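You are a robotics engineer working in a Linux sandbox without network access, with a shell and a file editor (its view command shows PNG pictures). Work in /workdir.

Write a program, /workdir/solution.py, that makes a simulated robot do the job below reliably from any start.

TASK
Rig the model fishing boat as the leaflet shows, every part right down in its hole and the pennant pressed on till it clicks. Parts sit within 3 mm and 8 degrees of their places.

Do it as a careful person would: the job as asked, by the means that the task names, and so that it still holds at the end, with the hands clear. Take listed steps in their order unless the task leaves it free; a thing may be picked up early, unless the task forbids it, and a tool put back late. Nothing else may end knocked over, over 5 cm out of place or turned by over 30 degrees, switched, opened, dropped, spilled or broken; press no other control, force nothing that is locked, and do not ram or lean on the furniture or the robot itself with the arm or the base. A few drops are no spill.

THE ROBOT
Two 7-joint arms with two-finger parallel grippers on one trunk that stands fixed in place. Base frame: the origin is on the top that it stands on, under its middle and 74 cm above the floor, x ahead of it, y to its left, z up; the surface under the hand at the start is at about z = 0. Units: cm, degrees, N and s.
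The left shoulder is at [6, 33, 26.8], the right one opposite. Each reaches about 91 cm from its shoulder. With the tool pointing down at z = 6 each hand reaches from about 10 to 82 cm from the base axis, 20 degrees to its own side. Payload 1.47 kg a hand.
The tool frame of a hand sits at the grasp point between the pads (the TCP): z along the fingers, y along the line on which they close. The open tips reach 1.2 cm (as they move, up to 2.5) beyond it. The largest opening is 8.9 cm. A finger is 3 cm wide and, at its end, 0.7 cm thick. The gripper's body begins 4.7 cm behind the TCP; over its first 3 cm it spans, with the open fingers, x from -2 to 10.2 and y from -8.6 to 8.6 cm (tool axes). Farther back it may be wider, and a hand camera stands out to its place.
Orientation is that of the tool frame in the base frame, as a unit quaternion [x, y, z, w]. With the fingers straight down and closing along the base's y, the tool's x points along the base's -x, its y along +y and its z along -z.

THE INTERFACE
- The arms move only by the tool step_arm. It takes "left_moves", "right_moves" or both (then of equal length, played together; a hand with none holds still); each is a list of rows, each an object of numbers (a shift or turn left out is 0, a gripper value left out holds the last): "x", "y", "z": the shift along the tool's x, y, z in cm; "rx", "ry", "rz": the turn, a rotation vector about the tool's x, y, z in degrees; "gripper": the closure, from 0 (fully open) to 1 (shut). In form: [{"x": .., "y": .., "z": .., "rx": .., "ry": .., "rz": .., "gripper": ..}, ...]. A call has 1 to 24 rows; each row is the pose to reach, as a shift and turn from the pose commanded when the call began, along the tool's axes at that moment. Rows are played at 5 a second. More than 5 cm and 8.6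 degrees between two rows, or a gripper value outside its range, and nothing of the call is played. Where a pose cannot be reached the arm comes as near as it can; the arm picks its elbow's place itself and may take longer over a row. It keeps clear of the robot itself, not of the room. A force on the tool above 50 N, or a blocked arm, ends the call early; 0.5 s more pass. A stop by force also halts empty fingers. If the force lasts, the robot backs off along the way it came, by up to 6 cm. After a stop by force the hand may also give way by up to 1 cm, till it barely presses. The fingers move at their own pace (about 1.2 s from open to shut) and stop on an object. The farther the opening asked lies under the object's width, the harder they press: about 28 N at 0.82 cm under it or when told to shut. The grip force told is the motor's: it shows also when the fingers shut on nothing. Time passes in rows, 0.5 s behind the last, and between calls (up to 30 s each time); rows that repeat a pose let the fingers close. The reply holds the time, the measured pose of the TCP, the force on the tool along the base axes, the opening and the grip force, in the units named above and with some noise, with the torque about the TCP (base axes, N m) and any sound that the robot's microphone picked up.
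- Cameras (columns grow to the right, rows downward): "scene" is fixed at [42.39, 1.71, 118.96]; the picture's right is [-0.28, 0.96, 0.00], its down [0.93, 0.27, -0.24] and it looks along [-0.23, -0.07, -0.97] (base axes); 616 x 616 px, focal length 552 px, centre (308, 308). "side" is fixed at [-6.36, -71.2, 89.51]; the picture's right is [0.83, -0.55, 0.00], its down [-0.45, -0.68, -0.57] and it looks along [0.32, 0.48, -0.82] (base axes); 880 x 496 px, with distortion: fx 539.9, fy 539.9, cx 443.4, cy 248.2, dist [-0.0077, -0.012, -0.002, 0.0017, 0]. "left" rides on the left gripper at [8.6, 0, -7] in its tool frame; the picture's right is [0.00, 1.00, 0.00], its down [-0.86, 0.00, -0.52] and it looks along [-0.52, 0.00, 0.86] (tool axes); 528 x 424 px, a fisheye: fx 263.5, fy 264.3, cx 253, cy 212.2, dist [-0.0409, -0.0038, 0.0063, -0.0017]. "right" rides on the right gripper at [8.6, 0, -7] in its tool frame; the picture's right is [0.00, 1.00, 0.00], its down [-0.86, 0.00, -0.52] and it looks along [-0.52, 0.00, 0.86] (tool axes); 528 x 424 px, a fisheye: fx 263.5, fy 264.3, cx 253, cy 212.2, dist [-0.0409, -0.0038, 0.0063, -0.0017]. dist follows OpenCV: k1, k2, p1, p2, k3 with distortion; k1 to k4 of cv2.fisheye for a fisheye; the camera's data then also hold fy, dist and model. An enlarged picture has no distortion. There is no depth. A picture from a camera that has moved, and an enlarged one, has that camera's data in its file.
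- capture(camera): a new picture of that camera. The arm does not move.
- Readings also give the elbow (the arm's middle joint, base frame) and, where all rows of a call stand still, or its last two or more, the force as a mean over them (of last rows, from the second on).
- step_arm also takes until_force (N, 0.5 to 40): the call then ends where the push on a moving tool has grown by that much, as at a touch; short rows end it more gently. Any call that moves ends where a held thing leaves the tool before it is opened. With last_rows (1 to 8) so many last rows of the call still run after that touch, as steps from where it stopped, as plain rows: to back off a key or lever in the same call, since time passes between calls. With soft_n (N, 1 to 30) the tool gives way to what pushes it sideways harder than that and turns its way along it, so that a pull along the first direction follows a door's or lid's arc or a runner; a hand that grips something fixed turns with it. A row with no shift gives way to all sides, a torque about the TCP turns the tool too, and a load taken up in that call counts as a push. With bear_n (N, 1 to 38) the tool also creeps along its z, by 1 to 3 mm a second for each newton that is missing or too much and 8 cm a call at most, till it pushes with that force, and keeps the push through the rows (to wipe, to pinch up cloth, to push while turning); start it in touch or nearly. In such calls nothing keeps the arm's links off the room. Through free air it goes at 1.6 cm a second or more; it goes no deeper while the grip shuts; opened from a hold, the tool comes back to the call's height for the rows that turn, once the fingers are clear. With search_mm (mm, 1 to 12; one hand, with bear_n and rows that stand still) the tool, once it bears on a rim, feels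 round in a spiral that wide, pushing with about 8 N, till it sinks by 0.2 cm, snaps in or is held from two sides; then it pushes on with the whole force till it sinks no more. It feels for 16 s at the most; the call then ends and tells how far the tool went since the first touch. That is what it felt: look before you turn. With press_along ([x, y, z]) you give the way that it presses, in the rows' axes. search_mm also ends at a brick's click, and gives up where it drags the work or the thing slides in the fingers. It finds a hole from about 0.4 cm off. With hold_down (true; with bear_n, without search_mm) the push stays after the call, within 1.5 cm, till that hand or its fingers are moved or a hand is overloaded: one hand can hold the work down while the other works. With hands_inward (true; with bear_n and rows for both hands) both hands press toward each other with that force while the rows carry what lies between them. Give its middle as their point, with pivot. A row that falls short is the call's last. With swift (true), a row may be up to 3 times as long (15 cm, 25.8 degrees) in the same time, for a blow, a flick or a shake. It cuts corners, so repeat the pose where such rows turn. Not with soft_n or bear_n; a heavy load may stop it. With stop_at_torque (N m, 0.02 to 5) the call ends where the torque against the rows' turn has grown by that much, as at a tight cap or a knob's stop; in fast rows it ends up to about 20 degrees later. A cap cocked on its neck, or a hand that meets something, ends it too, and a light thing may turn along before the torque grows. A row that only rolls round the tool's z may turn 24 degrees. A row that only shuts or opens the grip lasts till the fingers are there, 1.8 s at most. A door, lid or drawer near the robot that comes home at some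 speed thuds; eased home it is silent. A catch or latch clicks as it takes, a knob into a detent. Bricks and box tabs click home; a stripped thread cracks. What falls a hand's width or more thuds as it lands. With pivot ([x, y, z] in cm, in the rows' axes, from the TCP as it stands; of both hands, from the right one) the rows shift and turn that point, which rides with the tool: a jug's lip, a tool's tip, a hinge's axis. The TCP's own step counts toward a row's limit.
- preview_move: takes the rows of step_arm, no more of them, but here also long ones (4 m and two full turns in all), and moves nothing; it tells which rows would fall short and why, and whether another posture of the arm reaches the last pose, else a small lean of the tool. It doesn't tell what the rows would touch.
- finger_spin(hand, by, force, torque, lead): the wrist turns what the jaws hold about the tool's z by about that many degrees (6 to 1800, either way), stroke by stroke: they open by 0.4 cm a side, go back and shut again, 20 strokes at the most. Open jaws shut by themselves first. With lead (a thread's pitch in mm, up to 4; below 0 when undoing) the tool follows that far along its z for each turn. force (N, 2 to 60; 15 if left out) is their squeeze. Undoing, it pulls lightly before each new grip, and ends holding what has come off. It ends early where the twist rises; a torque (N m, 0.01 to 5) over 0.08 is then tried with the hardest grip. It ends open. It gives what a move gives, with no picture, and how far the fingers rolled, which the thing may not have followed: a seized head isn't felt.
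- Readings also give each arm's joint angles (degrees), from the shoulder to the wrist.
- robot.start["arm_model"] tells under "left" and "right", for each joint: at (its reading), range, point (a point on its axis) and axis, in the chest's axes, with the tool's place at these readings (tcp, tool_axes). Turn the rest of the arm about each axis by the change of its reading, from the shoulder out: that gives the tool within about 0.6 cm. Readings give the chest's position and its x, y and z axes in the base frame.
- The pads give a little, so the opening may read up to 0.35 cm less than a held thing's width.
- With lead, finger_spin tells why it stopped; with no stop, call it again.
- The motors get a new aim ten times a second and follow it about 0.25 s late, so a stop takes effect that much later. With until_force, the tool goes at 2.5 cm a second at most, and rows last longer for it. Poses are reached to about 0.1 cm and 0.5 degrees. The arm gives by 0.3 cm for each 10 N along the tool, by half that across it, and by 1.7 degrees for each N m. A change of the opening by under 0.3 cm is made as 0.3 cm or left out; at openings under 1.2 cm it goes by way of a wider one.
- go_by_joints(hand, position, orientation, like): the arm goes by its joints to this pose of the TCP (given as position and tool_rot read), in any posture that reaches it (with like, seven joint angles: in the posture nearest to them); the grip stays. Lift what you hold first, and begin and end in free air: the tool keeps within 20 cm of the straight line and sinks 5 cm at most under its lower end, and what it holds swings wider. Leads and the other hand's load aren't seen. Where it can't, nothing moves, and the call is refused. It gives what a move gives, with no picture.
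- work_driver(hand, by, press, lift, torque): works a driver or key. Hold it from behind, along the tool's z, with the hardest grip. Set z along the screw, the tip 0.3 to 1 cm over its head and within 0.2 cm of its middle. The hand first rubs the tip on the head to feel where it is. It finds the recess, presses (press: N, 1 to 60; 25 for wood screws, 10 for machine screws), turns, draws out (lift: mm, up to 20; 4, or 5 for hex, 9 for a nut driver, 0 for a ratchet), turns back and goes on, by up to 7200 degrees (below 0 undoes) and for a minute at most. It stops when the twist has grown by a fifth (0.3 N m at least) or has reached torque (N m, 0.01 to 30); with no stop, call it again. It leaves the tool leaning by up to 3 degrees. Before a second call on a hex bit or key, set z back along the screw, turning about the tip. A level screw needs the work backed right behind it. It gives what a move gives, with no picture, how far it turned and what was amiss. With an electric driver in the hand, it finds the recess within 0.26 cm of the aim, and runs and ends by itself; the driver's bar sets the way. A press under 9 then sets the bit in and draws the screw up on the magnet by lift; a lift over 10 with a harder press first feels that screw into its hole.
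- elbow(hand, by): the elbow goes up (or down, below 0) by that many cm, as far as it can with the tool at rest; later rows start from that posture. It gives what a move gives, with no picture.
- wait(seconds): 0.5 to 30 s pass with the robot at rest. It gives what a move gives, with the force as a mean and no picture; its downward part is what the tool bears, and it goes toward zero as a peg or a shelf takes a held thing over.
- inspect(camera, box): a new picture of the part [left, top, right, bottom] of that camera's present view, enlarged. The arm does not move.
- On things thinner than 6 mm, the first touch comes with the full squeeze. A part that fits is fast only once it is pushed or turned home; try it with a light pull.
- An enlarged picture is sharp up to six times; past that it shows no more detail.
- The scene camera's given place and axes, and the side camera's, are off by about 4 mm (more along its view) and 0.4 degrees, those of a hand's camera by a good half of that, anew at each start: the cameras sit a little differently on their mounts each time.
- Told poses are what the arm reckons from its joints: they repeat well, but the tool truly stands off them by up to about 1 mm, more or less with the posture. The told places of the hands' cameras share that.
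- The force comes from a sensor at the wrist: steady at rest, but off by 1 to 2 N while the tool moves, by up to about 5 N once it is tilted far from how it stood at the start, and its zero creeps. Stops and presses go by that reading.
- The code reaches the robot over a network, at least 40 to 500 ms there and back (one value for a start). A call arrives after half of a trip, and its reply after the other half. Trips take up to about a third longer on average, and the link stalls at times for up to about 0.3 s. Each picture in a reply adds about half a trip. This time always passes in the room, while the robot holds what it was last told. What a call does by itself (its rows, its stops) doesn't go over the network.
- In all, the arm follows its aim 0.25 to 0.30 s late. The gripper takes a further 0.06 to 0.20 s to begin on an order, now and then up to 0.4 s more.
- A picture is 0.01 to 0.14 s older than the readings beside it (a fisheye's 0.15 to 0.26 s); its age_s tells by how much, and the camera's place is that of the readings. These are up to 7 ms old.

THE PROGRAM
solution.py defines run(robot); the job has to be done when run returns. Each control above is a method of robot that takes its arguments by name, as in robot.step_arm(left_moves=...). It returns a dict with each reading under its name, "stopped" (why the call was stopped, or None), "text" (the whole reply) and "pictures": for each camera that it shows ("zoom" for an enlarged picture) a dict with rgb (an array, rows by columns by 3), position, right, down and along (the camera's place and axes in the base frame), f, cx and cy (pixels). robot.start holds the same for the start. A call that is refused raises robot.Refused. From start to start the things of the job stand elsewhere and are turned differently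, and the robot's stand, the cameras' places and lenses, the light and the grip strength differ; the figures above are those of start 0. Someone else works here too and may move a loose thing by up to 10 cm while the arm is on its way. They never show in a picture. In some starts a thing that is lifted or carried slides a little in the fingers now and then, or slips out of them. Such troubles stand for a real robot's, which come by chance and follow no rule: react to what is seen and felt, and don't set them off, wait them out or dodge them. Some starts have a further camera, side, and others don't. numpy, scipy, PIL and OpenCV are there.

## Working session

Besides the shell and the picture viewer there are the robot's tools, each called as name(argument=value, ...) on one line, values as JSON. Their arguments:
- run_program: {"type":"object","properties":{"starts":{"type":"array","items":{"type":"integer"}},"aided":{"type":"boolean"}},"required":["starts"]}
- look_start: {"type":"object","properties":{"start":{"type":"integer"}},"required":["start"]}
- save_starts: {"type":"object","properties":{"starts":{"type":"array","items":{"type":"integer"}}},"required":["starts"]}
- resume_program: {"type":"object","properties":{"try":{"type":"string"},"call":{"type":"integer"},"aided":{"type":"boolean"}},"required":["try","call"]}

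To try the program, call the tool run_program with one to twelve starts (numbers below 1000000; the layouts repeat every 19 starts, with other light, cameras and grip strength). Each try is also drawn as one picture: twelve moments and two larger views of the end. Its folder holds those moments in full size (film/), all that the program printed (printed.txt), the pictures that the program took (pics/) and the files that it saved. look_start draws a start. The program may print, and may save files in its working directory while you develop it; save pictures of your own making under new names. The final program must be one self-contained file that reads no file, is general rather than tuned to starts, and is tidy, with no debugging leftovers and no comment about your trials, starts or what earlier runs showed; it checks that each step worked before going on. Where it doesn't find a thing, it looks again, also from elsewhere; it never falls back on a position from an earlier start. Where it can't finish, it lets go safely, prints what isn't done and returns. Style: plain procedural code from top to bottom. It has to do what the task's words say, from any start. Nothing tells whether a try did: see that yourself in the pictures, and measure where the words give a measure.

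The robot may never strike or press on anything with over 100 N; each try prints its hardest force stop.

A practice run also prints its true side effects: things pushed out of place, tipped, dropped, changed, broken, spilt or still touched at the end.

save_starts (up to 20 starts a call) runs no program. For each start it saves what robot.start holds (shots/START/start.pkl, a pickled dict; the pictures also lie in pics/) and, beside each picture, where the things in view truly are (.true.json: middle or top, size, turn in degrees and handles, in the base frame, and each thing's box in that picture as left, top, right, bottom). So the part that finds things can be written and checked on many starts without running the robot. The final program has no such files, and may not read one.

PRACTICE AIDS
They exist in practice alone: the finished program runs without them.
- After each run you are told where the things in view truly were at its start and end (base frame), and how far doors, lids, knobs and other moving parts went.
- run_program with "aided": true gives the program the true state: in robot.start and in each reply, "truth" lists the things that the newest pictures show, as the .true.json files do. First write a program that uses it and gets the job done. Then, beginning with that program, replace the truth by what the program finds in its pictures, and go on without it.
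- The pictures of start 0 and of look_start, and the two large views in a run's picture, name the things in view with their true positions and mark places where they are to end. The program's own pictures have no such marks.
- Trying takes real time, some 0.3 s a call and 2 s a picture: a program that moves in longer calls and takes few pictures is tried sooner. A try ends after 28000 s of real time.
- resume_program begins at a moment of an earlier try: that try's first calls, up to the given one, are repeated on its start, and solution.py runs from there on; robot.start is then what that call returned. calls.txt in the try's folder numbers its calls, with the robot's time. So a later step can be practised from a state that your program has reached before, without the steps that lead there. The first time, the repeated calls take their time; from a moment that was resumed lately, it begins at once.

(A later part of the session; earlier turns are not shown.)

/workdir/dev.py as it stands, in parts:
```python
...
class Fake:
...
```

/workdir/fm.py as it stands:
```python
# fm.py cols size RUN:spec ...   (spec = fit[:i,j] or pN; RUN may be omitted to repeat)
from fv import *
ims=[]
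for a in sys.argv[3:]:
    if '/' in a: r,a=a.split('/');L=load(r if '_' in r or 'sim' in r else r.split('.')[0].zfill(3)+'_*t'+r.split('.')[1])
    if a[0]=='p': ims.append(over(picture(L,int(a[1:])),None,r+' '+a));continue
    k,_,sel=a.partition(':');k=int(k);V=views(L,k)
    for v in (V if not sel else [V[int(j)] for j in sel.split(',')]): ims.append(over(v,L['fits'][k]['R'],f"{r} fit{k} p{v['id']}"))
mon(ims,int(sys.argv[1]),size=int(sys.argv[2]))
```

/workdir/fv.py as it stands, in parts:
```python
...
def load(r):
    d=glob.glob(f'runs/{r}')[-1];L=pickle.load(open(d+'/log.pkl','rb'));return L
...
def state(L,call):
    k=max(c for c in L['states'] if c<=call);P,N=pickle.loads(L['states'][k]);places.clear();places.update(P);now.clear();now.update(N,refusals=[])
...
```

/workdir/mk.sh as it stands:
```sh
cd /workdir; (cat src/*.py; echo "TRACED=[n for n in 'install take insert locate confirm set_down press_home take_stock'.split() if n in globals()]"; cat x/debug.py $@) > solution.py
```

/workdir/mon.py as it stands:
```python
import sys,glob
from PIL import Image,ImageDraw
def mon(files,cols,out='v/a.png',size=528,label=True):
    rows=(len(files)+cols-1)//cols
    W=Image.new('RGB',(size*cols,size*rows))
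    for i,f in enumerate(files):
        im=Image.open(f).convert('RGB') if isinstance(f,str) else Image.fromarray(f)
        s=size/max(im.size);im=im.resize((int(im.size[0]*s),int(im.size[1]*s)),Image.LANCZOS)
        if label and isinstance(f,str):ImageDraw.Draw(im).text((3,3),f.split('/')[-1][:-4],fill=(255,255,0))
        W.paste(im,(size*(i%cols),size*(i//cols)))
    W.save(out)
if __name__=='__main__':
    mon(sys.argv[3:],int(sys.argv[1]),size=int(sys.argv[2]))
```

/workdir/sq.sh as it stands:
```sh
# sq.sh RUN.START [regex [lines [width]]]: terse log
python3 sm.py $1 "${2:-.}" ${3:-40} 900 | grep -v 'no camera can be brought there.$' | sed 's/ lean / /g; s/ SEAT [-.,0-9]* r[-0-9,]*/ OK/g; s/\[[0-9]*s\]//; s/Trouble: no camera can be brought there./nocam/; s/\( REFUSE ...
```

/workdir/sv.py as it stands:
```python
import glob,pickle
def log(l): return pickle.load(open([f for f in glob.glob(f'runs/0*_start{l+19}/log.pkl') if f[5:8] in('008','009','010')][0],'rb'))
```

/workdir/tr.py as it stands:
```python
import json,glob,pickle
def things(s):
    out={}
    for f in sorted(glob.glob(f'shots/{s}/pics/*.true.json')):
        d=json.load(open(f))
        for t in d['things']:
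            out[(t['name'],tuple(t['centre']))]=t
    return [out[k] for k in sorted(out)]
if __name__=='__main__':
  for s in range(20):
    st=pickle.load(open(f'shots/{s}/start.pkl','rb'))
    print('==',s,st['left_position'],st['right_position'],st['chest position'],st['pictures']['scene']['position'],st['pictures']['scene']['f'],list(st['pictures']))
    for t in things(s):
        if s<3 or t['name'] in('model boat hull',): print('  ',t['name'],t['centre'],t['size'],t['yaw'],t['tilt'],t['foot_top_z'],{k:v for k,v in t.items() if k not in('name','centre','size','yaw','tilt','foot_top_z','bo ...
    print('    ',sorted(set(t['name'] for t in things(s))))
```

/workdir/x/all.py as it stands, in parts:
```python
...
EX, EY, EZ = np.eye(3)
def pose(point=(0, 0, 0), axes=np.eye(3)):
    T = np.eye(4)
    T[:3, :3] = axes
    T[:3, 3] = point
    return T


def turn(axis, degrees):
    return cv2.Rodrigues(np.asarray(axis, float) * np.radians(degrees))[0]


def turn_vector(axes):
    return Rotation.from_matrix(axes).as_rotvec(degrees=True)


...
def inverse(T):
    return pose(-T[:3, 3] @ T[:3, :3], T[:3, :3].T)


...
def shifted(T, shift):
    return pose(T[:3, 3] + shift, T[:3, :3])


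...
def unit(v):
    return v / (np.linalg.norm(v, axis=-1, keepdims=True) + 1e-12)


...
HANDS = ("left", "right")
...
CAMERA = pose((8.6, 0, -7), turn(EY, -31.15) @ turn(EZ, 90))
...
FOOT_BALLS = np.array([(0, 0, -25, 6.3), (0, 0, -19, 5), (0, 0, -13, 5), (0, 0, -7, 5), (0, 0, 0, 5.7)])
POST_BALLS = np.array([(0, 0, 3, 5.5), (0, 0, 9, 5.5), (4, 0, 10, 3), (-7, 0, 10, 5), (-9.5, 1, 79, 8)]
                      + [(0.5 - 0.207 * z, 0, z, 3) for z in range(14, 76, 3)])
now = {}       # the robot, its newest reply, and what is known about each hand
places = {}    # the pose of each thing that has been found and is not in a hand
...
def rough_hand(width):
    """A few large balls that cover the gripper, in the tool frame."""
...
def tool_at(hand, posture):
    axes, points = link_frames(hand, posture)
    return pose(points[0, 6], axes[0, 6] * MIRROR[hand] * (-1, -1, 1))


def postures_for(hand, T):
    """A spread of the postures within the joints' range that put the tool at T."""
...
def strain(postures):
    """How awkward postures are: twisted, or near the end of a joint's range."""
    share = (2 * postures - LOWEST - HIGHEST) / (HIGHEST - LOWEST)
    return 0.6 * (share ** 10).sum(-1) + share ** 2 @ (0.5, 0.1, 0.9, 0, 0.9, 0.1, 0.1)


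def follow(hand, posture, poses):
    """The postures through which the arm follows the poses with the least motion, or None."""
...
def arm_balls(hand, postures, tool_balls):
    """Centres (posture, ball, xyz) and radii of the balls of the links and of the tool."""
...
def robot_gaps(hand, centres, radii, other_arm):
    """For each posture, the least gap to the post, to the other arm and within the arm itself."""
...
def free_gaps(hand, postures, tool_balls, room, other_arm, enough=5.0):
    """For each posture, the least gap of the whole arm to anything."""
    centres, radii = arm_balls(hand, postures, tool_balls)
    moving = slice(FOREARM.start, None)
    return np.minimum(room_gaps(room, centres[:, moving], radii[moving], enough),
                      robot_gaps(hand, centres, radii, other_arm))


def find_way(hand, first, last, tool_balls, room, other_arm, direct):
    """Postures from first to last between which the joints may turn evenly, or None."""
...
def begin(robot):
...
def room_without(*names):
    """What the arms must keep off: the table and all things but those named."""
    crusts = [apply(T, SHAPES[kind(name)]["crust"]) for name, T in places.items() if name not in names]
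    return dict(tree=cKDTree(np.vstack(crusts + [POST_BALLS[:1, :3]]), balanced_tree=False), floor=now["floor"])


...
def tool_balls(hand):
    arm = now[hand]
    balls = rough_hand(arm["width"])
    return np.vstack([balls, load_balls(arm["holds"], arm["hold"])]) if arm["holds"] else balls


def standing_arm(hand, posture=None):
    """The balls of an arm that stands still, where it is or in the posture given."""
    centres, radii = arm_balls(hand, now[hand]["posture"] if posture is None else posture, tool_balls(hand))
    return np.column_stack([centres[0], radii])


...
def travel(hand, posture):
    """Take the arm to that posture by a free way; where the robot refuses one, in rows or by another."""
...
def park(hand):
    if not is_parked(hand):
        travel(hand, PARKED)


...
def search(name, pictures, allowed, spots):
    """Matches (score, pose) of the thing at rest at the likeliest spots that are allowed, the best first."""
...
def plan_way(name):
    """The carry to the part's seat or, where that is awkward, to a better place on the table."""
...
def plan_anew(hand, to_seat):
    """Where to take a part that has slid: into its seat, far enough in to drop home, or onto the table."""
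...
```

```bash
cd /workdir && cat sim.py; cat x/res.py; cat x/exp6.py; ls runs/023_start52 runs/023_start52/film
```

```text
"""offline stand-in robot: python3 sim.py LAYOUT [drop=name,..] [move=name,..] [slide=name] [seed=n] [only=a,b] [quick=1]"""
import sys,os,pickle,glob,time as _t
os.environ['OMP_NUM_THREADS']='1'
import dev
from dev import np,cv2,Rotation,ConvexHull,pose,turn,apply,inverse,shifted,EZ,EY,EX,SHAPES,SEATS,SLOTS,kind,COLOURS,CAMERA,tip_reach,HANDS,unit,turn_angle
cv2.setNumThreads(1);np.seterr(divide='ignore')
MESH={}
def rgb_of(c):
    if c=='any':return np.array([70.,75,90])
    a,b,m=COLOURS[c][0];g=4.7+m-(a+b)/3;return np.exp([g+a,g,g+b])-8
def mesh(k):
    if k not in MESH:
        o=[]
        for c,P in SHAPES[k]['solids']:
            for e in np.unique(np.round(ConvexHull(P).equations,4),axis=0):
                o.append((rgb_of(c),P[abs(P@e[:3]+e[3])<6e-3],e))
        MESH[k]=o
    return MESH[k]
def render(things,C,f,cx,cy,rng):
    S=1056;f*=2;cx*=2;cy*=2;im=np.empty((S,S,3),np.float32);im[:]=rgb_of('table');zb=np.full((S,S),1e9,np.float32)
    U=((np.arange(S)+.5-cx)/f).astype(np.float32);V=((np.arange(S)+.5-cy)/f).astype(np.float32)
    for n,T in things.items():
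        if n=='clutter':continue
        M=inverse(C)@T;eye=inverse(M)[:3,3]
        for col,P,e in mesh(kind(n)):
            if e[:3]@eye+e[3]<=0 or len(P)<3:continue
            Q=apply(M,P)
            if Q[:,2].min()<1:continue
            u=Q[:,:2]/Q[:,2:]*f+(cx-.5,cy-.5);lo=np.floor(u.min(0)).clip(0,S).astype(int);hi=(np.ceil(u.max(0))+1).clip(0,S).astype(int)
            if (hi<=lo).any():continue
            m=np.zeros((hi[1]-lo[1],hi[0]-lo[0]),np.uint8);cv2.fillConvexPoly(m,cv2.convexHull(np.int32((u-lo)*16)),1,shift=4)
            N=M[:3,:3]@e[:3];z=(np.float32(N@Q[0])/(np.float32(N[0])*U[None,lo[0]:hi[0]]+np.float32(N[1])*V[lo[1]:hi[1],None]+np.float32(N[2]))).clip(Q[:,2].min(),Q[:,2].max())
            w=np.s_[lo[1]:hi[1],lo[0]:hi[0]];m=(m>0)&(z<zb[w]);zb[w][m]=z[m];im[w][m]=col*(.85+.17*(T[:3,:3]@e[:3])@(.3,.2,.93))
    im=cv2.GaussianBlur(cv2.resize(im,(528,528),interpolation=cv2.INTER_AREA),(0,0),.8)
    return np.uint8((im+rng.normal(size=(528,528,1))*1.5).clip(0,255))
class Sim:
    class Refused(Exception):pass
    def __init__(s,l,o):
        import tp
        s.o=o;s.rng=np.random.default_rng(int(o.get('seed',[0])[0])*100+l);tp.setup(l);s.W=dict(dev.places);s.W.update(dev.truth(l))
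        s.start=dev.Fake(l).start;s.q={h:np.array(s.start[h+'_joint angles']) for h in HANDS};s.w={h:8.87 for h in HANDS};s.held=None;s.n=0;s.bumps=set()
        s.T={h:dev.tool_at(h,s.q[h]) for h in HANDS};s.start.update(s.reply());s.rest=set()
    def world(s):
        W=dict(s.W)
        if s.held:W[s.held[1]]=s.T[s.held[0]]@s.held[2]
        return W
    def reply(s,stopped=None,text=''):
        s.n+=1;r=dict(stopped=stopped,text=text,clock=s.n,**({'heard':'snap'} if 'snap' in text else {}))
        for h in HANDS:r.update({h+'_position':s.T[h][:3,3].round(2).tolist(),h+'_tool_rot':Rotation.from_matrix(s.T[h][:3,:3]).as_quat().round(4).tolist(),h+'_joint angles':s.q[h].round(1).tolist(),h+'_grip_width':round(s.w[h],2),h+'_wrist_force':[0,0,0],h+'_ft_torque':[0,0,0]})
        return r
    def check(s,h,fine=True):
        B=dev.fine_hand(s.w[h]);C=apply(s.T[h],B[:,:3]);R=np.where(B[:,3]>1,B[:,3]-.4,B[:,3]-.05)
        if s.held and s.held[0]==h:
            P=apply(s.T[h]@s.held[2],SHAPES[kind(s.held[1])]['crust'][::2]);C=np.vstack([C,P]);R=np.r_[R,np.full(len(P),-.12)]
        if (C[:,2]-R).min()<0:s.bump(h,'table')
        for n,T in s.W.items():
            b=SHAPES[kind(n)];Q=apply(inverse(T),C);k=np.linalg.norm(Q-b['middle'],axis=1)<b['radius']+R
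            if n in dev.TOPS or (s.held and n==SEATS[s.held[1]][0]):k&=R>0
            if k.any():
                d=np.maximum.reduceat(Q[k]@b['planes'][:,:3].T+b['planes'][:,3],b['first_plane'],axis=1).min(1)
                d=np.where(d>0,np.maximum(d,dev.room_of(n)['tree'].query(Q[k])[0]-.1),d)
                if (d<R[k]-.03).any():s.bump(h,n)
    def bump(s,h,n):
        if (n,s.n) not in s.bumps:print('  !!BUMP',h,n,'holding',s.held and s.held[1])
        s.bumps.add((n,s.n))
    def scatter(s,n,T,rests,reach):
        b=SHAPES[kind(n)];tree=dev.cKDTree(np.vstack([apply(A,SHAPES[kind(k)]['crust'])[:,:2] for k,A in s.W.items() if k!=n and not(n=='hull' and k in s.rest)]))
        for i in range(3000):
            d=np.r_[s.rng.uniform(-1,1,2)*(reach+i/100*bool(rests)),0]
            A=pose(apply(T,b['middle'])*(1,1,0)+d,turn(EZ,s.rng.uniform(0,360)))@rests[s.rng.integers(len(rests))] if rests else shifted(T,d)@pose(axes=turn(EZ,s.rng.normal()*8))
            if tree.query(apply(A,b['crust'])[:,:2])[0].min()>.8 and apply(A,b['middle'])[0]>8:
                for k in [n]+(list(s.rest) if n=='hull' else []):s.W[k]=A@inverse(T)@s.W.get(k,T)
                print('  !!PUT',n,A[:3,3],A[2,:3]);return
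    def trouble(s,k,n):
        if kind(n) in s.o.get(k,[]):s.o[k].remove(kind(n));return True
    def go_by_joints(s,hand,position,orientation,like):
        q0=s.q[hand]
        for t in np.linspace(0,1,12):s.q[hand]=q0+(np.array(like)-q0)*t;s.T[hand]=dev.tool_at(hand,s.q[hand]);s.check(hand)
        for n in list(s.W):
            if np.linalg.norm(s.W[n][:3,3]-position)<16 and (n!='hull' or len(s.rest)>2) and s.trouble('move',n):s.scatter(n,s.W[n],None if n=='hull' else [T for T in dev.rest_poses(n) if T[2,2]>.9] or dev.rest_poses(n),7)
        if s.held and s.held[0]==hand:
            n=s.held[1]
            if s.trouble('slide',n):
                P=pose((0,0,1.5));d=s.T[hand][2,:3]*(-.35,0,-.35);s.held[2]=P@pose(d,turn(EY,s.rng.normal()*5))@inverse(P)@s.held[2];print('  !!SLID')
            elif s.trouble('drop',n):
                T=s.world()[n];s.held=None;s.w[hand]=0.;s.scatter(n,T,dev.rest_poses(n),8);return s.reply('stopped: the held thing left the tool')
        return s.reply()
    def grip(s,h,w):
        if s.held and s.held[0]==h:
            if w>s.w[h]:
                n=s.held[1];T=s.W[n]=s.world()[n];s.held=None;on,seat=SEATS[n];off=inverse(s.W[on]@seat)@T
                if np.linalg.norm(off[:3,3])<1:s.rest.add(n);s.W[n]=pose((s.W[on]@seat)[:3,3],T[:3,:3])
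            return
        for n,T in s.W.items():
            if n in SEATS and w<s.w[h]:
                Q=apply(inverse(s.T[h])@T,np.vstack([SHAPES[kind(n)]['dots'],SHAPES[kind(n)]['corners']]));Q=Q[(abs(Q[:,0])<1.5)&(Q[:,2]>-1.2)&(Q[:,2]<2.5)&(abs(Q[:,1])<s.w[h]/2)]
                if len(Q) and np.ptp(Q[:,1])>w:
                    s.w[h]=np.ptp(Q[:,1]);s.held=[h,n,shifted(inverse(s.T[h])@s.W.pop(n),-EY*(Q[:,1].max()+Q[:,1].min())/2)];s.rest.discard(n);return
        s.w[h]=w
    def step_arm(s,left_moves=None,right_moves=None,**k):
        h='left' if left_moves else 'right';T0=s.T[h];rows=left_moves or right_moves;assert len(rows)<=24
        for r in rows:
            T=T0@pose([r.get(a,0) for a in 'xyz'],turn([r.get('r'+a,0) for a in 'xyz'],1))
            if np.linalg.norm(T[:3,3]-s.T[h][:3,3])>5 or turn_angle(inverse(T)@s.T[h])>8.6:raise s.Refused('row too long')
            q=dev.follow(h,s.q[h],[T])
            if q is None:print('  !!SHORT');return s.reply(text='short')
            s.q[h]=q[0];down=T[2,3]<s.T[h][2,3];s.T[h]=T
            if s.held and s.held[0]==h and down:
                n=s.held[1];A=s.world()[n];on,seat=SEATS[n];off=(inverse(s.W[on]@seat)@A)[:3,3]
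                low=off[2]-(np.hypot(*off[:2])>.13)*dev.STROKES[kind(n)] if np.hypot(*off[:2])<2 else apply(A,SHAPES[kind(n)]['corners'])[:,2].min()
                if low<0:s.T[h]=shifted(T,-low*EZ);return s.reply('stopped: the force on the tool changed by as much as was asked')
            if not s.held and down and s.w[h]<.1:
                o=apply(inverse(s.W['pennant'])@T,(0,0,2.53))
                if np.hypot(*o[:2])<.7 and 0<o[2]<1.9:s.T[h]=shifted(T,(1.9-o[2])*EZ);return s.reply('force' if k else None,'heard: snap'*(not k and s.rng.random()<.3))
            s.check(h)
            if 'gripper' in r:s.grip(h,8.87*(1-r['gripper']))
        return s.reply()
    def wait(s,seconds):return s.reply()
    def inspect(s,camera,box):
        L=s.start['pictures'][camera];K=np.array([[L['f'],0,L['cx']],[0,L['fy'],L['cy']],[0,0,1]]);l,t,r,b=box;assert 0<=l<r and 0<=t<b
        P=cv2.fisheye.undistortPoints(np.array([[(x,y) for x in(l,(l+r)/2,r) for y in(t,(t+b)/2,b)]],float),K,np.array(L['dist']))[0]
        f=528/np.ptp(P,axis=0).max();c=264-f*(P.min(0)+P.max(0))/2;T=s.T[camera];C=T@CAMERA;F=pose((0,s.w[camera]/2,tip_reach(s.w[camera])))
        rgb=render({**s.world(),**{f'finger {h} {a}':s.T[h]@pose(axes=turn(EZ,a))@pose((0,s.w[h]/2,tip_reach(s.w[h])-.1)) for h in HANDS for a in(0,180)},'palm':s.T[dev.OTHER[camera]]},C@pose((.1,-.15,.3)),f,*c,s.rng)
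        return dict(s.reply(),pictures=dict(zoom=dict(rgb=rgb,position=C[:3,3],right=C[:3,0],down=C[:3,1],along=C[:3,2],f=f,cx=c[0],cy=c[1])))
if __name__=='__main__':
    l=int(sys.argv[1]);o={a.split('=')[0]:a.split('=')[1].split(',') for a in sys.argv[2:]}
    R=Sim(l,o);G={'__name__':'sol'};exec(compile(open('solution.py').read(),'/workdir/solution.py','exec'),G);_t.sleep=lambda x:0
    os.makedirs(f'runs/sim{l}',exist_ok=True);P0=dict(R.W)
    if 'only' in o:
        first=list(map(kind,SEATS)).index(o['only'][0]);inst=G['install'];done=list(SEATS)[:first]
        for n in done:R.W[n]=P0[n]=R.W[SEATS[n][0]]@SEATS[n][1];R.rest.add(n)
        G['install']=lambda n:inst(n) if kind(n) in o['only'] else None
        ov=G['overview'];G['overview']=lambda *a:ov(*a) if G['places'] else [];G['final_check']=lambda:[]
        def stock():G['places'].update(P0);G['now']['floor']=0;G['now']['seated']+=done
        G['take_stock']=stock
    os.chdir(f'runs/sim{l}');G['run'](R)
    print('RESULT',l,'missing',[n for n in SEATS if n not in R.rest and ('only' not in o or kind(n) in o['only'])],'bumps',len(R.bumps),'calls',R.n)
def restore(robot, run, call):
    L = pickle.load(open(f"/workdir/runs/{run}/log.pkl", "rb"))
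    P, N = pickle.loads(L["states"][max(c for c in L["states"] if c <= call)])
    places.update(P); now.update(N, robot=robot)
    robot.start = dict(pickle.load(open(f"/workdir/shots/{int(run.split('start')[1]) % 19}/start.pkl", "rb")), **{k: v for k, v in robot.start.items() if k != "pictures"})
    note_readings(robot.start); DBG["calls"] = call
    return L
def _run(robot):
    L = restore(robot, "023_start40", 45); hand = "right"; arm = now[hand]
    places["hull"] = L["fits"][4]["R"]; arm["hold"] = inverse(L["raw"][16]["tool"]) @ L["fits"][5]["R"]
    def show(tag):
        S = seats_of("rudder")[0]; o = inverse(S) @ held_pose(hand)
        print("@", tag, o[:3, 3], "F", (arm["force"] @ S[:3, :3]).round(1), turn_vector(o[:3, :3]).round(1))
    for off in ((0, -0.06), (-0.15, 0), (0, 0.1), (0.08, 0), (-.05, .02)):
        S = seats_of("rudder")[0]
        move(hand, S @ pose((0, 0, 2.9)) @ inverse(arm["hold"]), 0.5)
        H = places["hull"]; measure_seat("rudder", [snap(hand, S[:3, 3], 16)]); print("@ hull", (inverse(S) @ seats_of("rudder")[0])[:3, 3])
        S = seats_of("rudder")[0]
        hover(hand, S @ pose((*off, 1.65))); show("hover")
        for k in range(9):
            step(hand, [dict(z=0.12)] * 3); show(k)
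            if arm["force"][2] > 11: break
        step(hand, [dict(z=-0.5), dict(z=-1.2)])
runs/023_start52:
calls.txt
film
film.png
log.pkl
pics
printed.txt
solution.py

runs/023_start52/film:
00_0s.png
01_26s.png
02_94s.png
03_123s.png
04_177s.png
05_224s.png
06_316s.png
07_390s.png
08_535s.png
09_682s.png
10_889s.png
11_994s.png
```

```bash
cd /workdir && cat > t.py <<'E'
from fv import *
L=load('023_start52')
for i in range(178,202):
    p=L['raw'][i];T=p['tool']
    if T[2,3]<12:
        print(i,p['hand'],T[:3,3],'x',T[:3,0],'z',T[:3,2], 'cam',(T@CAMERA)[:3,3])
state(L,433);print({k:v[:3,3].round(1).tolist() for k,v in places.items()});print(now['right']['shoulder'],now['left']['shoulder'])
E
python3 t.py; sed -n '428,436p' runs/023_start52/calls.txt | cut -c1-400
```

```text
183 right [ 17.01 -31.51   7.98] x [ 0.99  0.03 -0.14] z [-0.14  0.   -0.99] cam [ 26.47 -31.29  13.75]
187 right [ 16.83 -31.68   8.02] x [ 0.99  0.02 -0.13] z [-0.13  0.01 -0.99] cam [ 26.25 -31.59  13.87]
191 right [ 16.86 -31.62   8.  ] x [ 0.99  0.02 -0.13] z [-0.13  0.01 -0.99] cam [ 26.3  -31.54  13.82]
195 right [ 16.9  -31.6    8.07] x [ 0.99  0.02 -0.13] z [-0.13  0.01 -0.99] cam [ 26.33 -31.44  13.9 ]
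199 right [ 16.85 -31.62   8.05] x [ 0.99  0.02 -0.13] z [-0.13  0.01 -0.99] cam [ 26.27 -31.49  13.9 ]
428 681.7 s step_arm
429 684.7 s go_by_joints
430 686.9 s go_by_joints
431 688.3 s go_by_joints
432 688.6 s inspect
433 693.2 s step_arm
434 693.5 s inspect
435 694.9 s step_arm
436 696.5 s step_armTraceback (most recent call last):
  File "/workdir/t.py", line 4, in <module>
    p=L['raw'][i];T=p['tool']
      ~~~~~~~~^^^
IndexError: list index out of range
```

View /workdir/runs/023_start52/film/09_682s.png

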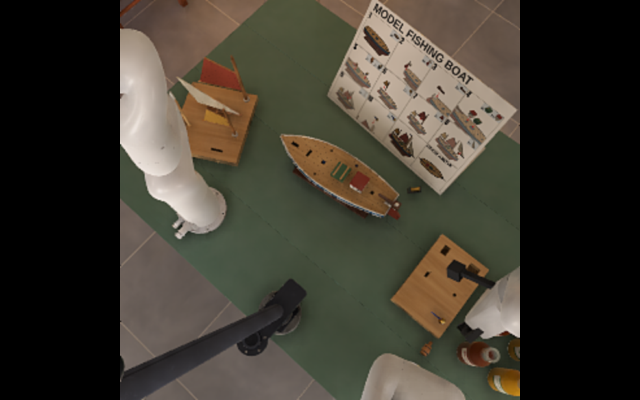

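```bash
cd /workdir && cat > t.py <<'E'
from fv import *
L=load('023_start52')
print(sorted(L['states'])[-20:])
state(L,433);print({k:v[:3,3].round(1).tolist() for k,v in places.items()});print(now['right']['shoulder'],now['left']['shoulder'])
now['setbacks']=0
p=plan_way('cask');print(p['hand'],p['pick']['back'])
T=L['raw'][183]['tool'];T0=tool_at('right',p['pick']['back'])
q=follow('right',p['pick']['back'],[pose(T0[:3,3]+(T-T0)[:3,3]*t,T[:3,:3]) for t in np.linspace(0,1.6,17)])
for qq in q[::2]:
    c,r=arm_balls('right',qq,rough_hand(3.67))
    F=FOOT_BALLS+np.r_[now['right']['shoulder'],0]
    d=np.linalg.norm(c[0,:,None]-F[:,:3],axis=2)-r[:,None]-F[:,3];d[:8]=99
    e=np.linalg.norm(c[0,:,None]-POST_BALLS[:,:3],axis=2)-r[:,None]-POST_BALLS[:,3]
    print(tool_at('right',qq)[:3,3],qq.round(),d.min().round(1),np.unravel_index(d.argmin(),d.shape),e.min().round(1),np.unravel_index(e.argmin(),e.shape))
print(c[0].round(1))
E
python3 t.py
```

```text
[123, 130, 231, 236, 239, 246, 363, 371, 374, 385, 422, 427, 438, 447, 461, 471, 486, 495, 511, 520]
{'post': [0.0, 0.0, 0.0], 'foot left': [6.0, 33.0, 0.0], 'foot right': [6.0, -33.0, 0.0], 'hull': [34.7, 12.5, 7.9], 'fittings_rack': [30.5, -25.0, 2.4], 'sail_rack': [25.6, 48.1, 2.4], 'leaflet': [51.2, 9.5, -0.0], 'mizzen': [26.6, 40.7, 2.4], 'mainsail': [36.4, 45.8, 2.4], 'jib': [27.9, 50.2, 2.4], 'pole 1': [15.8, 49.7, 2.4], 'pole 2': [20.6, 52.2, 2.4], 'pennant': [23.5, -30.1, 2.4], 'bottle 0': [30.6, -39.5, -0.0], 'bottle 1': [39.1, -39.8, -0.0], 'bottle 2': [22.4, -38.9, 0.0], 'clutter': [30.6, -39.5, -0.0], 'windlass': [46.0, -5.4, 1.2], 'rudder': [36.5, -2.7, 8.0], 'tiller': [36.7, -4.9, 9.2], 'deckhouse': [35.5, 5.5, 8.0], 'hatch': [34.8, 10.8, 8.0], 'cask': [17.1, -31.5, 0.8]}
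[  6.   -33.01  26.8 ] [ 6.   32.99 26.8 ]
right [  77.18  -46.87  -44.21  158.01  153.6   -68.49 -124.11]
[ 18.06 -31.53  16.54] [  77.  -47.  -43.  159.  153.  -68. -124.] 3.8 (np.int64(21), np.int64(4)) 22.9 (np.int64(0), np.int64(9))
[ 17.83 -31.53  14.83] [  77.  -46.  -45.  161.  152.  -65. -123.] 3.4 (np.int64(21), np.int64(4)) 22.9 (np.int64(0), np.int64(9))
[ 17.62 -31.53  13.12] [  77.  -45.  -47.  163.  150.  -61. -123.] 3.3 (np.int64(21), np.int64(4)) 23.0 (np.int64(0), np.int64(9))
[ 17.41 -31.53  11.41] [  78.  -43.  -49.  164.  149.  -58. -123.] 3.3 (np.int64(21), np.int64(4)) 23.0 (np.int64(0), np.int64(9))
[ 17.2  -31.53   9.7 ] [  79.  -40.  -52.  166.  147.  -53. -122.] 3.2 (np.int64(20), np.int64(4)) 23.2 (np.int64(0), np.int64(9))
[ 16.99 -31.53   7.99] [  81.  -37.  -55.  167.  146.  -49. -122.] 3.0 (np.int64(20), np.int64(4)) 23.4 (np.int64(0), np.int64(9))
[ 16.79 -31.53   6.28] [  83.  -34.  -58.  168.  144.  -44. -121.] 3.0 (np.int64(24), np.int64(0)) 23.6 (np.int64(0), np.int64(9))
[ 16.59 -31.53   4.57] [  87.  -29.  -63.  169.  143.  -39. -121.] 2.5 (np.int64(24), np.int64(0)) 24.0 (np.int64(30), np.int64(1))
[ 16.41 -31.54   2.87] [  92.  -25.  -69.  170.  142.  -33. -120.] 2.1 (np.int64(24), np.int64(0)) 23.9 (np.int64(30), np.int64(1))
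[[ -1.  -33.3  26.8]
 [ -1.9 -35.8  32.3]
 [ -0.8 -37.9  36.8]
 [  5.2 -37.6  36.8]
 [  6.3 -40.1  42.3]
 [  7.3 -42.2  47.9]
 [ 10.1 -40.8  55.4]
 [ 12.1 -45.   53.4]
 [ 14.1 -49.1  51.5]
 [ 18.8 -47.   49.2]
 [ 22.  -42.9  47.4]
 [ 19.6 -37.   49. ]
 [ 20.3 -34.6  44.7]
 [ 21.1 -32.2  40.4]
 [ 18.3 -28.   36.5]
 [ 17.3 -24.6  32.4]
 [ 19.4 -22.7  27.4]
 [ 24.6 -25.6  26.7]
 [ 20.5 -31.   31.3]
 [ 19.5 -31.5  25.9]
 [ 18.8 -31.5  20.7]
 [ 18.1 -31.5  15.3]
 [ 26.6 -31.3  10. ]
 [ 23.8 -31.4  12.8]
 [ 16.3 -33.8   1.8]
 [ 16.7 -34.3   4.3]
 [ 17.1 -36.    7.3]
 [ 17.5 -33.7  10.4]
 [ 16.2 -29.3   1.8]
 [ 16.5 -28.8   4.3]
 [ 16.9 -27.1   7.3]
 [ 17.4 -29.3  10.4]]
```

```bash
cd /workdir && sh sq.sh 23.43 'deckhouse' 8 260; cat > t.py <<'E'
from fv import *
L=load('023_start43')
print(sorted(L['states']))
state(L,110);print({k:v[:3,3].round(1).tolist() for k,v in places.items()})
print(len(L['raw']))
E
python3 t.py
```

```text
#73 deckhouse  C(p30 1.21 42.5,-35.8,1.6 up0.1)
 #75 Trouble: no grip reaches the deckhouse. C(p32 1.17 42.5,-35.8,1.6 up0.1)
 #78 Trouble: no grip reaches the deckhouse. C(p34 1.19 42.5,-35.8,1.6 up0.1)
 #81 Trouble: no grip reaches the deckhouse. C(p36 1.18 42.5,-35.8,1.6 up0.1)
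 #84 Trouble: no grip reaches the deckhouse. C(p38 1.18 42.5,-35.8,1.6 up0.1)
 #87 Trouble: no grip reaches the deckhouse.
 #87 ! deckhouse would not go in.
 #90 Not done: deckhouse, hatch, cask, windlass, mizzen, mainsail, jib, pole 1, pole 2, pennant.
[2, 25, 34, 50, 60, 74, 77, 80, 83, 86]
{'post': [0.0, 0.0, 0.0], 'foot left': [6.0, 33.0, 0.0], 'foot right': [6.0, -33.0, 0.0], 'hull': [30.7, 4.1, 7.9], 'fittings_rack': [34.3, -22.9, 2.4], 'sail_rack': [29.4, 43.4, 2.4], 'leaflet': [52.8, 8.3, 0.0], 'mizzen': [29.6, 35.9, 2.4], 'mainsail': [39.8, 40.0, 2.4], 'jib': [31.9, 45.2, 2.4], 'pole 1': [19.7, 46.0, 2.4], 'pole 2': [24.8, 48.0, 2.4], 'pennant': [27.2, -27.7, 2.4], 'bottle 0': [30.6, -39.2, -0.0], 'bottle 1': [39.4, -39.0, -0.0], 'bottle 2': [22.2, -38.6, -0.0], 'clutter': [30.6, -39.0, -0.0], 'hatch': [15.6, -18.8, 1.0], 'windlass': [47.5, -12.2, 1.2], 'cask': [21.5, -14.9, 1.2], 'rudder': [38.4, -9.1, 7.9], 'tiller': [39.6, -10.9, 9.1]}
39
```

```bash
cd /workdir && python3 fm.py 2 520 23.43/p29 p30 >/dev/null 2>&1 || python3 fv.py 023_start43 2 520 p29 p30
```

```text
(no output)
```

View /workdir/v/a.png

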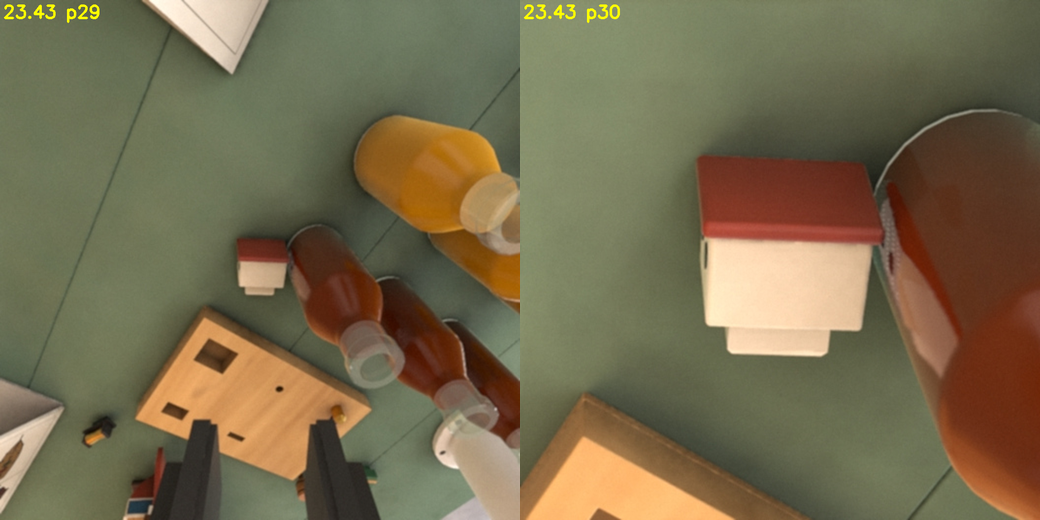

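```bash
cd /workdir && cat > x/exp7.py <<'E'
def _run(robot):
    begin(robot); R = robot._r; out = []
    now["floor"] = 20.0
    places.update({"post": pose(), **{"foot " + hand: pose(now[hand]["shoulder"] * (1, 1, 0)) for hand in HANDS}})
    park("left")
    hand = "right"; rng = np.random.default_rng(1)
    def prev(poses):
        ways = inverse(now[hand]["tool"]) @ np.array(poses)
        rows = np.hstack([ways[:, :3, 3], turn_vector(ways[:, :3, :3])]).tolist()
        return R.preview_move(**{hand + "_moves": [dict(zip(("x", "y", "z", "rx", "ry", "rz"), row)) for row in rows]})
    for k in range(36):
        centre = np.array([6., -33, 0]) if k % 2 else np.zeros(3)
        a = rng.uniform(-60, 80) if k % 2 else rng.uniform(-70, 40)
        d = turn(EZ, a) @ EX
        axes = turn(np.cross(EZ, d), rng.uniform(-10, 35)) @ turn(EZ, rng.uniform(0, 360)) @ turn(EY, 180)
        A = pose(centre + 32 * d + 36 * EZ, axes)
        P = postures_for(hand, A)
        if not len(P): continue
        try: travel(hand, P[strain(P).argmin()])
        except Trouble: continue
        for z in (3, 12, 22):
            B, C = pose(centre + 32 * d + z * EZ, axes), pose(centre + z * EZ, axes)
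            r = prev([B, C])
            out.append(dict(q=now[hand]["posture"], A=now[hand]["tool"], B=B, C=C, text=r["text"], k=k))
            if k < 2: print("@", {a: b for a, b in r.items() if a != "pictures"})
    pickle.dump(out, open("prev.pkl", "wb"))
E
sh mk.sh x/exp7.py
```

```text
(no output)
```

run_program(starts=[14])

```text
start 14: the program ran to its end; ended at 143 s after 151 calls; force stops 0; side effects: none; picture: runs/025_start14/film.png
truly, at the start (base frame, cm): model boat hull middle [34.6, 12.4, 4.0], turned 97.0 degrees; red mainsail middle [33.6, 51.1, 11.1], turned -63.0 degrees; white jib middle [28.4, 49.1, 8.8], turned -63.0 degrees; yellow mizzen sail middle [24.9, 43.9, 8.2], turned -63.0 degrees; fishing pole middle [15.8, 49.6, 9.8], turned -63.0 degrees; fishing pole middle [20.6, 52.1, 9.8], turned -63.0 degrees; deckhouse middle [48.7, -17.8, 1.9], turned -76.0 degrees; hatch cover middle [34.6, -12.2, 1.2], turned 73.0 degrees; windlass middle [45.8, -5.5, 1.6], turned 45.0 degrees; little cask middle [16.6, -31.6, 0.9], turned 90.0 degrees; rudder middle [20.6, 40.2, 5.1], turned -63.0 degrees; tiller middle [23.4, -21.7, 3.1], turned -89.0 degrees; blue pennant middle [23.5, -28.6, 3.4], turned -89.0 degrees; leaflet middle [60.7, 8.8, 13.3], turned -94.0 degrees; fittings rack middle [30.4, -25.0, 1.7], turned -89.0 degrees; brown gift bottle middle [30.5, -39.5, 8.3], turned -88.0 degrees
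truly, at the end (base frame, cm): model boat hull middle [34.6, 12.4, 4.0], turned 97.0 degrees; red mainsail middle [33.6, 51.1, 11.1], turned -63.0 degrees; white jib middle [28.4, 49.1, 8.8], turned -63.0 degrees; yellow mizzen sail middle [24.9, 43.9, 8.2], turned -63.0 degrees; fishing pole middle [15.8, 49.6, 9.8], turned -63.0 degrees; fishing pole middle [20.6, 52.1, 9.8], turned -63.0 degrees; deckhouse middle [48.7, -17.8, 1.9], turned -76.0 degrees; hatch cover middle [34.6, -12.2, 1.2], turned 73.0 degrees; windlass middle [45.8, -5.5, 1.6], turned 45.0 degrees; little cask middle [16.6, -31.6, 0.9], turned 90.0 degrees; rudder middle [20.6, 40.2, 5.1], turned -63.0 degrees; tiller middle [23.4, -21.7, 3.1], turned -89.0 degrees; blue pennant middle [23.5, -28.6, 3.4], turned -89.0 degrees; brown gift bottle middle [39.0, -39.5, 8.3], turned -76.0 degrees; brown gift bottle middle [30.5, -39.5, 8.3], turned -88.0 degrees; yellow gift bottle middle [39.0, -48.3, 8.3], turned -76.0 degrees
```

```bash
cd /workdir && grep '^@' runs/025_start14/printed.txt | cut -c1-700 | head -3; python3 -c "
import pickle
for o in pickle.load(open('runs/025_start14/prev.pkl','rb'))[:14]: print(o['k'],o['text'][:200].replace('\n',' | '))"
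```

```text
@ {'stopped': None, 'text': "right hand would fall short: row 2 (row 2: the arm would meet the robot's body; short by 10.4 cm and 0.0 degrees; no clear posture reaches the last pose from here)", 'right hand would fall short': "row 2 (row 2: the arm would meet the robot's body; short by 10.4 cm and 0.0 degrees; no clear posture reaches the last pose from here)"}
@ {'stopped': None, 'text': "right hand would fall short: row 2 (row 2: the arm would meet the robot's body; short by 5.9 cm and 0.0 degrees; no clear posture reaches the last pose from here)", 'right hand would fall short': "row 2 (row 2: the arm would meet the robot's body; short by 5.9 cm and 0.0 degrees; no clear posture reaches the last pose from here)"}
@ {'stopped': None, 'text': "right hand would fall short: row 2 (row 2: the arm would meet the robot's body; short by 2.7 cm and 0.0 degrees; no clear posture reaches the last pose from here)", 'right hand would fall short': "row 2 (row 2: the arm would meet the robot's body; short by 2.7 cm and 0.0 degrees; no clear posture reaches the last pose from here)"}
0 right hand would fall short: row 2 (row 2: the arm would meet the robot's body; short by 10.4 cm and 0.0 degrees; no clear posture reaches the last pose from here)
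0 right hand would fall short: row 2 (row 2: the arm would meet the robot's body; short by 5.9 cm and 0.0 degrees; no clear posture reaches the last pose from here)
0 right hand would fall short: row 2 (row 2: the arm would meet the robot's body; short by 2.7 cm and 0.0 degrees; no clear posture reaches the last pose from here)
1 right hand would fall short: row 2 (row 2: the arm would meet the robot's body; short by 17.0 cm and 0.0 degrees; no clear posture reaches the last pose from here)
1 right hand would fall short: row 2 (row 2: the arm would meet the robot's body; short by 14.9 cm and 0.0 degrees; no clear posture reaches the last pose from here)
1 right hand would fall short: row 2 (row 2: the arm would meet the robot's body; short by 15.7 cm and 0.0 degrees; no clear posture reaches the last pose from here)
2 right hand would fall short: row 2 (row 2: the arm would meet the robot's body; short by 5.7 cm and 0.0 degrees; no clear posture reaches the last pose from here)
2 right hand would fall short: row 2 (row 2: the arm would meet the robot's body; short by 3.6 cm and 0.0 degrees; no clear posture reaches the last pose from here; it does with the tool turned by [-26.
2 right hand would fall short: row 2 (row 2: the arm would meet the robot's body; short by 1.2 cm and 0.0 degrees; no clear posture reaches the last pose from here; it does with the tool turned by [14.0
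3 right hand would fall short: row 2 (row 2: the arm would meet the robot's body; short by 13.0 cm and 0.0 degrees; no clear posture reaches the last pose from here)
3 right hand would fall short: row 2 (row 2: the arm would meet the robot's body; short by 12.4 cm and 0.0 degrees; no clear posture reaches the last pose from here)
3 right hand would fall short: row 2 (row 2: the arm would meet the robot's body; short by 12.0 cm and 0.0 degrees; no clear posture reaches the last pose from here)
4 right hand would fall short: row 2 (row 2: the arm would meet the robot's body; short by 8.9 cm and 0.0 degrees; no clear posture reaches the last pose from here)
4 right hand would fall short: row 2 (row 2: the arm would meet the robot's body; short by 2.7 cm and 0.0 degrees; no clear posture reaches the last pose from here; it does with the tool turned by [13.0
```

```bash
cd /workdir && cat > t.py <<'E'
from dev import *
import re
begin(Fake(14));h='right'
F=FOOT_BALLS+np.r_[now[h]['shoulder'],0]
for o in pickle.load(open('runs/025_start14/prev.pkl','rb')):
    m=re.search(r"row 2: ([^;]*); short by ([\d.]+) cm and ([\d.]+)",o['text'])
    if not m or 'row 1' in o['text']: continue
    s=float(m[2]);A,B,C=o['A'],o['B'],o['C'];E=shifted(C,s*unit((B-C)[:3,3]))
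    q=follow(h,o['q'],[pose(A[:3,3]+(B-A)[:3,3]*t,B[:3,:3]) for t in np.linspace(0,1,20)]+[pose(B[:3,3]+(E-B)[:3,3]*t,B[:3,:3]) for t in np.linspace(0,1,20)])
    if q is None: continue
    c,r=arm_balls(h,q[-1],rough_hand(8.87))
    d=np.linalg.norm(c[0,:,None]-F[:,:3],axis=2)-r[:,None]-F[:,3];d[:12]=99
    e=np.linalg.norm(c[0,:,None]-POST_BALLS[:,:3],axis=2)-r[:,None]-POST_BALLS[:,3]
    w=d if o['k']%2 else e
    i,j=map(int,np.unravel_index(w.argmin(),w.shape))
    print(o['k'],'F' if o['k']%2 else 'P',m[1][-9:],w.min().round(1),i,j,end=' | ')
E
python3 t.py
```

```text
0 P ot's body -0.4 25 2 | 0 P ot's body -1.2 24 1 | 0 P ot's body -0.3 24 8 | 1 F ot's body 1.9 26 4 | 2 P ot's body -3.2 27 2 | 2 P ot's body -0.9 24 2 | 2 P ot's body 1.3 31 10 | 3 F ot's body 1.6 28 2 | 3 F ot's body 1.0 28 4 | 4 P ot's body 0.1 24 0 | 4 P ot's body -2.2 28 2 | 4 P ot's body -0.6 24 8 | 5 F ot's body 0.7 26 4 | 6 P ot's body -1.1 30 9 | 7 F ot's body 1.1 22 3 | 7 F ot's body 0.1 22 4 | 9 F ot's body 0.4 22 4 | 10 P ot's body -2.4 30 2 | 10 P ot's body -2.8 28 1 | 10 P ot's body -0.5 30 9 | 11 F ot's body 1.4 30 3 | 11 F ot's body 0.2 30 4 | 13 F ot's body 1.5 22 2 | 13 F ot's body 1.3 22 4 | 13 F ot's body 0.9 22 4 | 14 P ot's body -1.6 30 1 | 14 P ot's body -2.7 28 1 | 14 P ot's body -0.4 30 9 | 15 F ot's body 0.3 30 4 | 16 P ot's body -1.1 28 8 | 17 F ot's body 1.8 30 4 | 18 P ot's body -0.6 31 10 | 19 F ot's body 1.4 24 0 | 19 F ot's body 1.0 24 2 | 19 F ot's body 0.5 24 4 | 20 P ot's body -1.1 30 9 | 21 F ot's body 1.7 24 0 | 21 F ot's body 1.4 24 2 | 21 F ot's body 0.9 24 4 | 22 P ot's body -0.8 28 8 | 23 F ot's body 0.4 26 4 | 24 P ot's body -2.7 27 2 | 24 P ot's body -1.3 24 2 | 24 P ot's body 0.6 28 8 | 25 F ot's body 1.5 22 4 | 25 F ot's body 1.4 22 4 | 26 P ot's body 0.3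 28 0 | 26 P ot's body -2.3 24 2 | 26 P ot's body -0.4 28 8 | 27 F ot's body 1.7 24 0 | 27 F ot's body 1.6 24 2 | 27 F ot's body 0.8 24 4 | 28 P ot's body -2.3 30 2 | 28 P ot's body -2.9 28 2 | 28 P ot's body -1.1 30 9 | 29 F ot's body 1.6 26 4 | 30 P ot's body -2.4 27 2 | 30 P ot's body -2.8 24 1 | 30 P ot's body -1.1 27 10 | 31 F ot's body 2.1 30 4 | 33 F ot's body 1.5 24 2 | 33 F ot's body 0.9 25 4 | 34 P ot's body -1.5 30 2 | 34 P ot's body -2.2 28 1 | 34 P ot's body -0.9 28 8 | 35 F ot's body 0.6 26 4 | 
```

```bash
cd /workdir && sh sq.sh 23.39 . 12 260; cat > t.py <<'E'
from fv import *
L=load('023_start39')
print(sorted(L['states']))
state(L,1000)
h='left';a=now[h];print(a['posture'],a['tool'],a['holds'],now['right']['posture'])
room=room_without();oa=standing_arm('right')
c,r=arm_balls(h,a['posture'],tool_balls(h))
print(free_gaps(h,[a['posture']],tool_balls(h),room,oa),robot_gaps(h,c,r,oa))
put=plan_anew(h,True);print(put['up'],free_gaps(h,[put['up']],tool_balls(h),room,oa))
print(free_gaps(h,np.linspace(a['posture'],put['up'],30),tool_balls(h),room,oa).round(1))
for i in range(4):
    t=time.time();w=find_way(h,a['posture'],put['up'],tool_balls(h),room,oa,True);print(w if w is None else w.round(),time.time()-t)
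E
python3 t.py
```

```text
#23 rudder  [left 3.7 15 15 w 3.4]
 #35 ! rudder has slid in the fingers. #40!slip
 #40 ! rudder has slipped out. C(p17 1.16 -2.8,19.6,3.2 up-0.3) 6:rud.29 7:rud.21 [left 6.7 33 75 w 1.2]
 #53 ! left arm finds no way.
 #53 ! left arm finds no way.
 #53 ! left arm finds no way.
 #53 ! left arm finds no way.
 #53 ! left arm finds no way.
 #53 ! rudder would not go in. set_down
 #53 ! left arm finds no way. set_down
 #53 ! left arm finds no way. set_down
 #53 ! left arm finds no way.
[2, 24, 32, 36, 40, 45, 53]
[105.  -25.5  44.2 161.2   0.9  66.7 -32.4] [[-0.83 -0.11  0.54 -5.43]
 [-0.1   0.99  0.06 19.14]
 [-0.54  0.   -0.84  9.3 ]
 [ 0.    0.    0.    1.  ]] rudder [-144.2   -5.5   76.7   84.2   -2.7   90.     2.1]
[5.] [6.75]
[ 93.76  65.53 -97.15 138.52  24.49 140.86 134.62] [4.59]
[ 5.   4.2  1.6 -0.9 -3.  -3.3 -2.3 -5.  -5.6 -3.4 -0.8 -0.9 -1.5 -1.9 -2.1 -2.3 -2.1 -1.8 -1.7 -1.5 -1.2 -0.8 -0.3  0.5  1.1  1.9  2.8  3.7  4.6  4.6]
None 17.583163261413574
None 17.255500555038452
None 17.016754627227783
None 15.604327917098999
```

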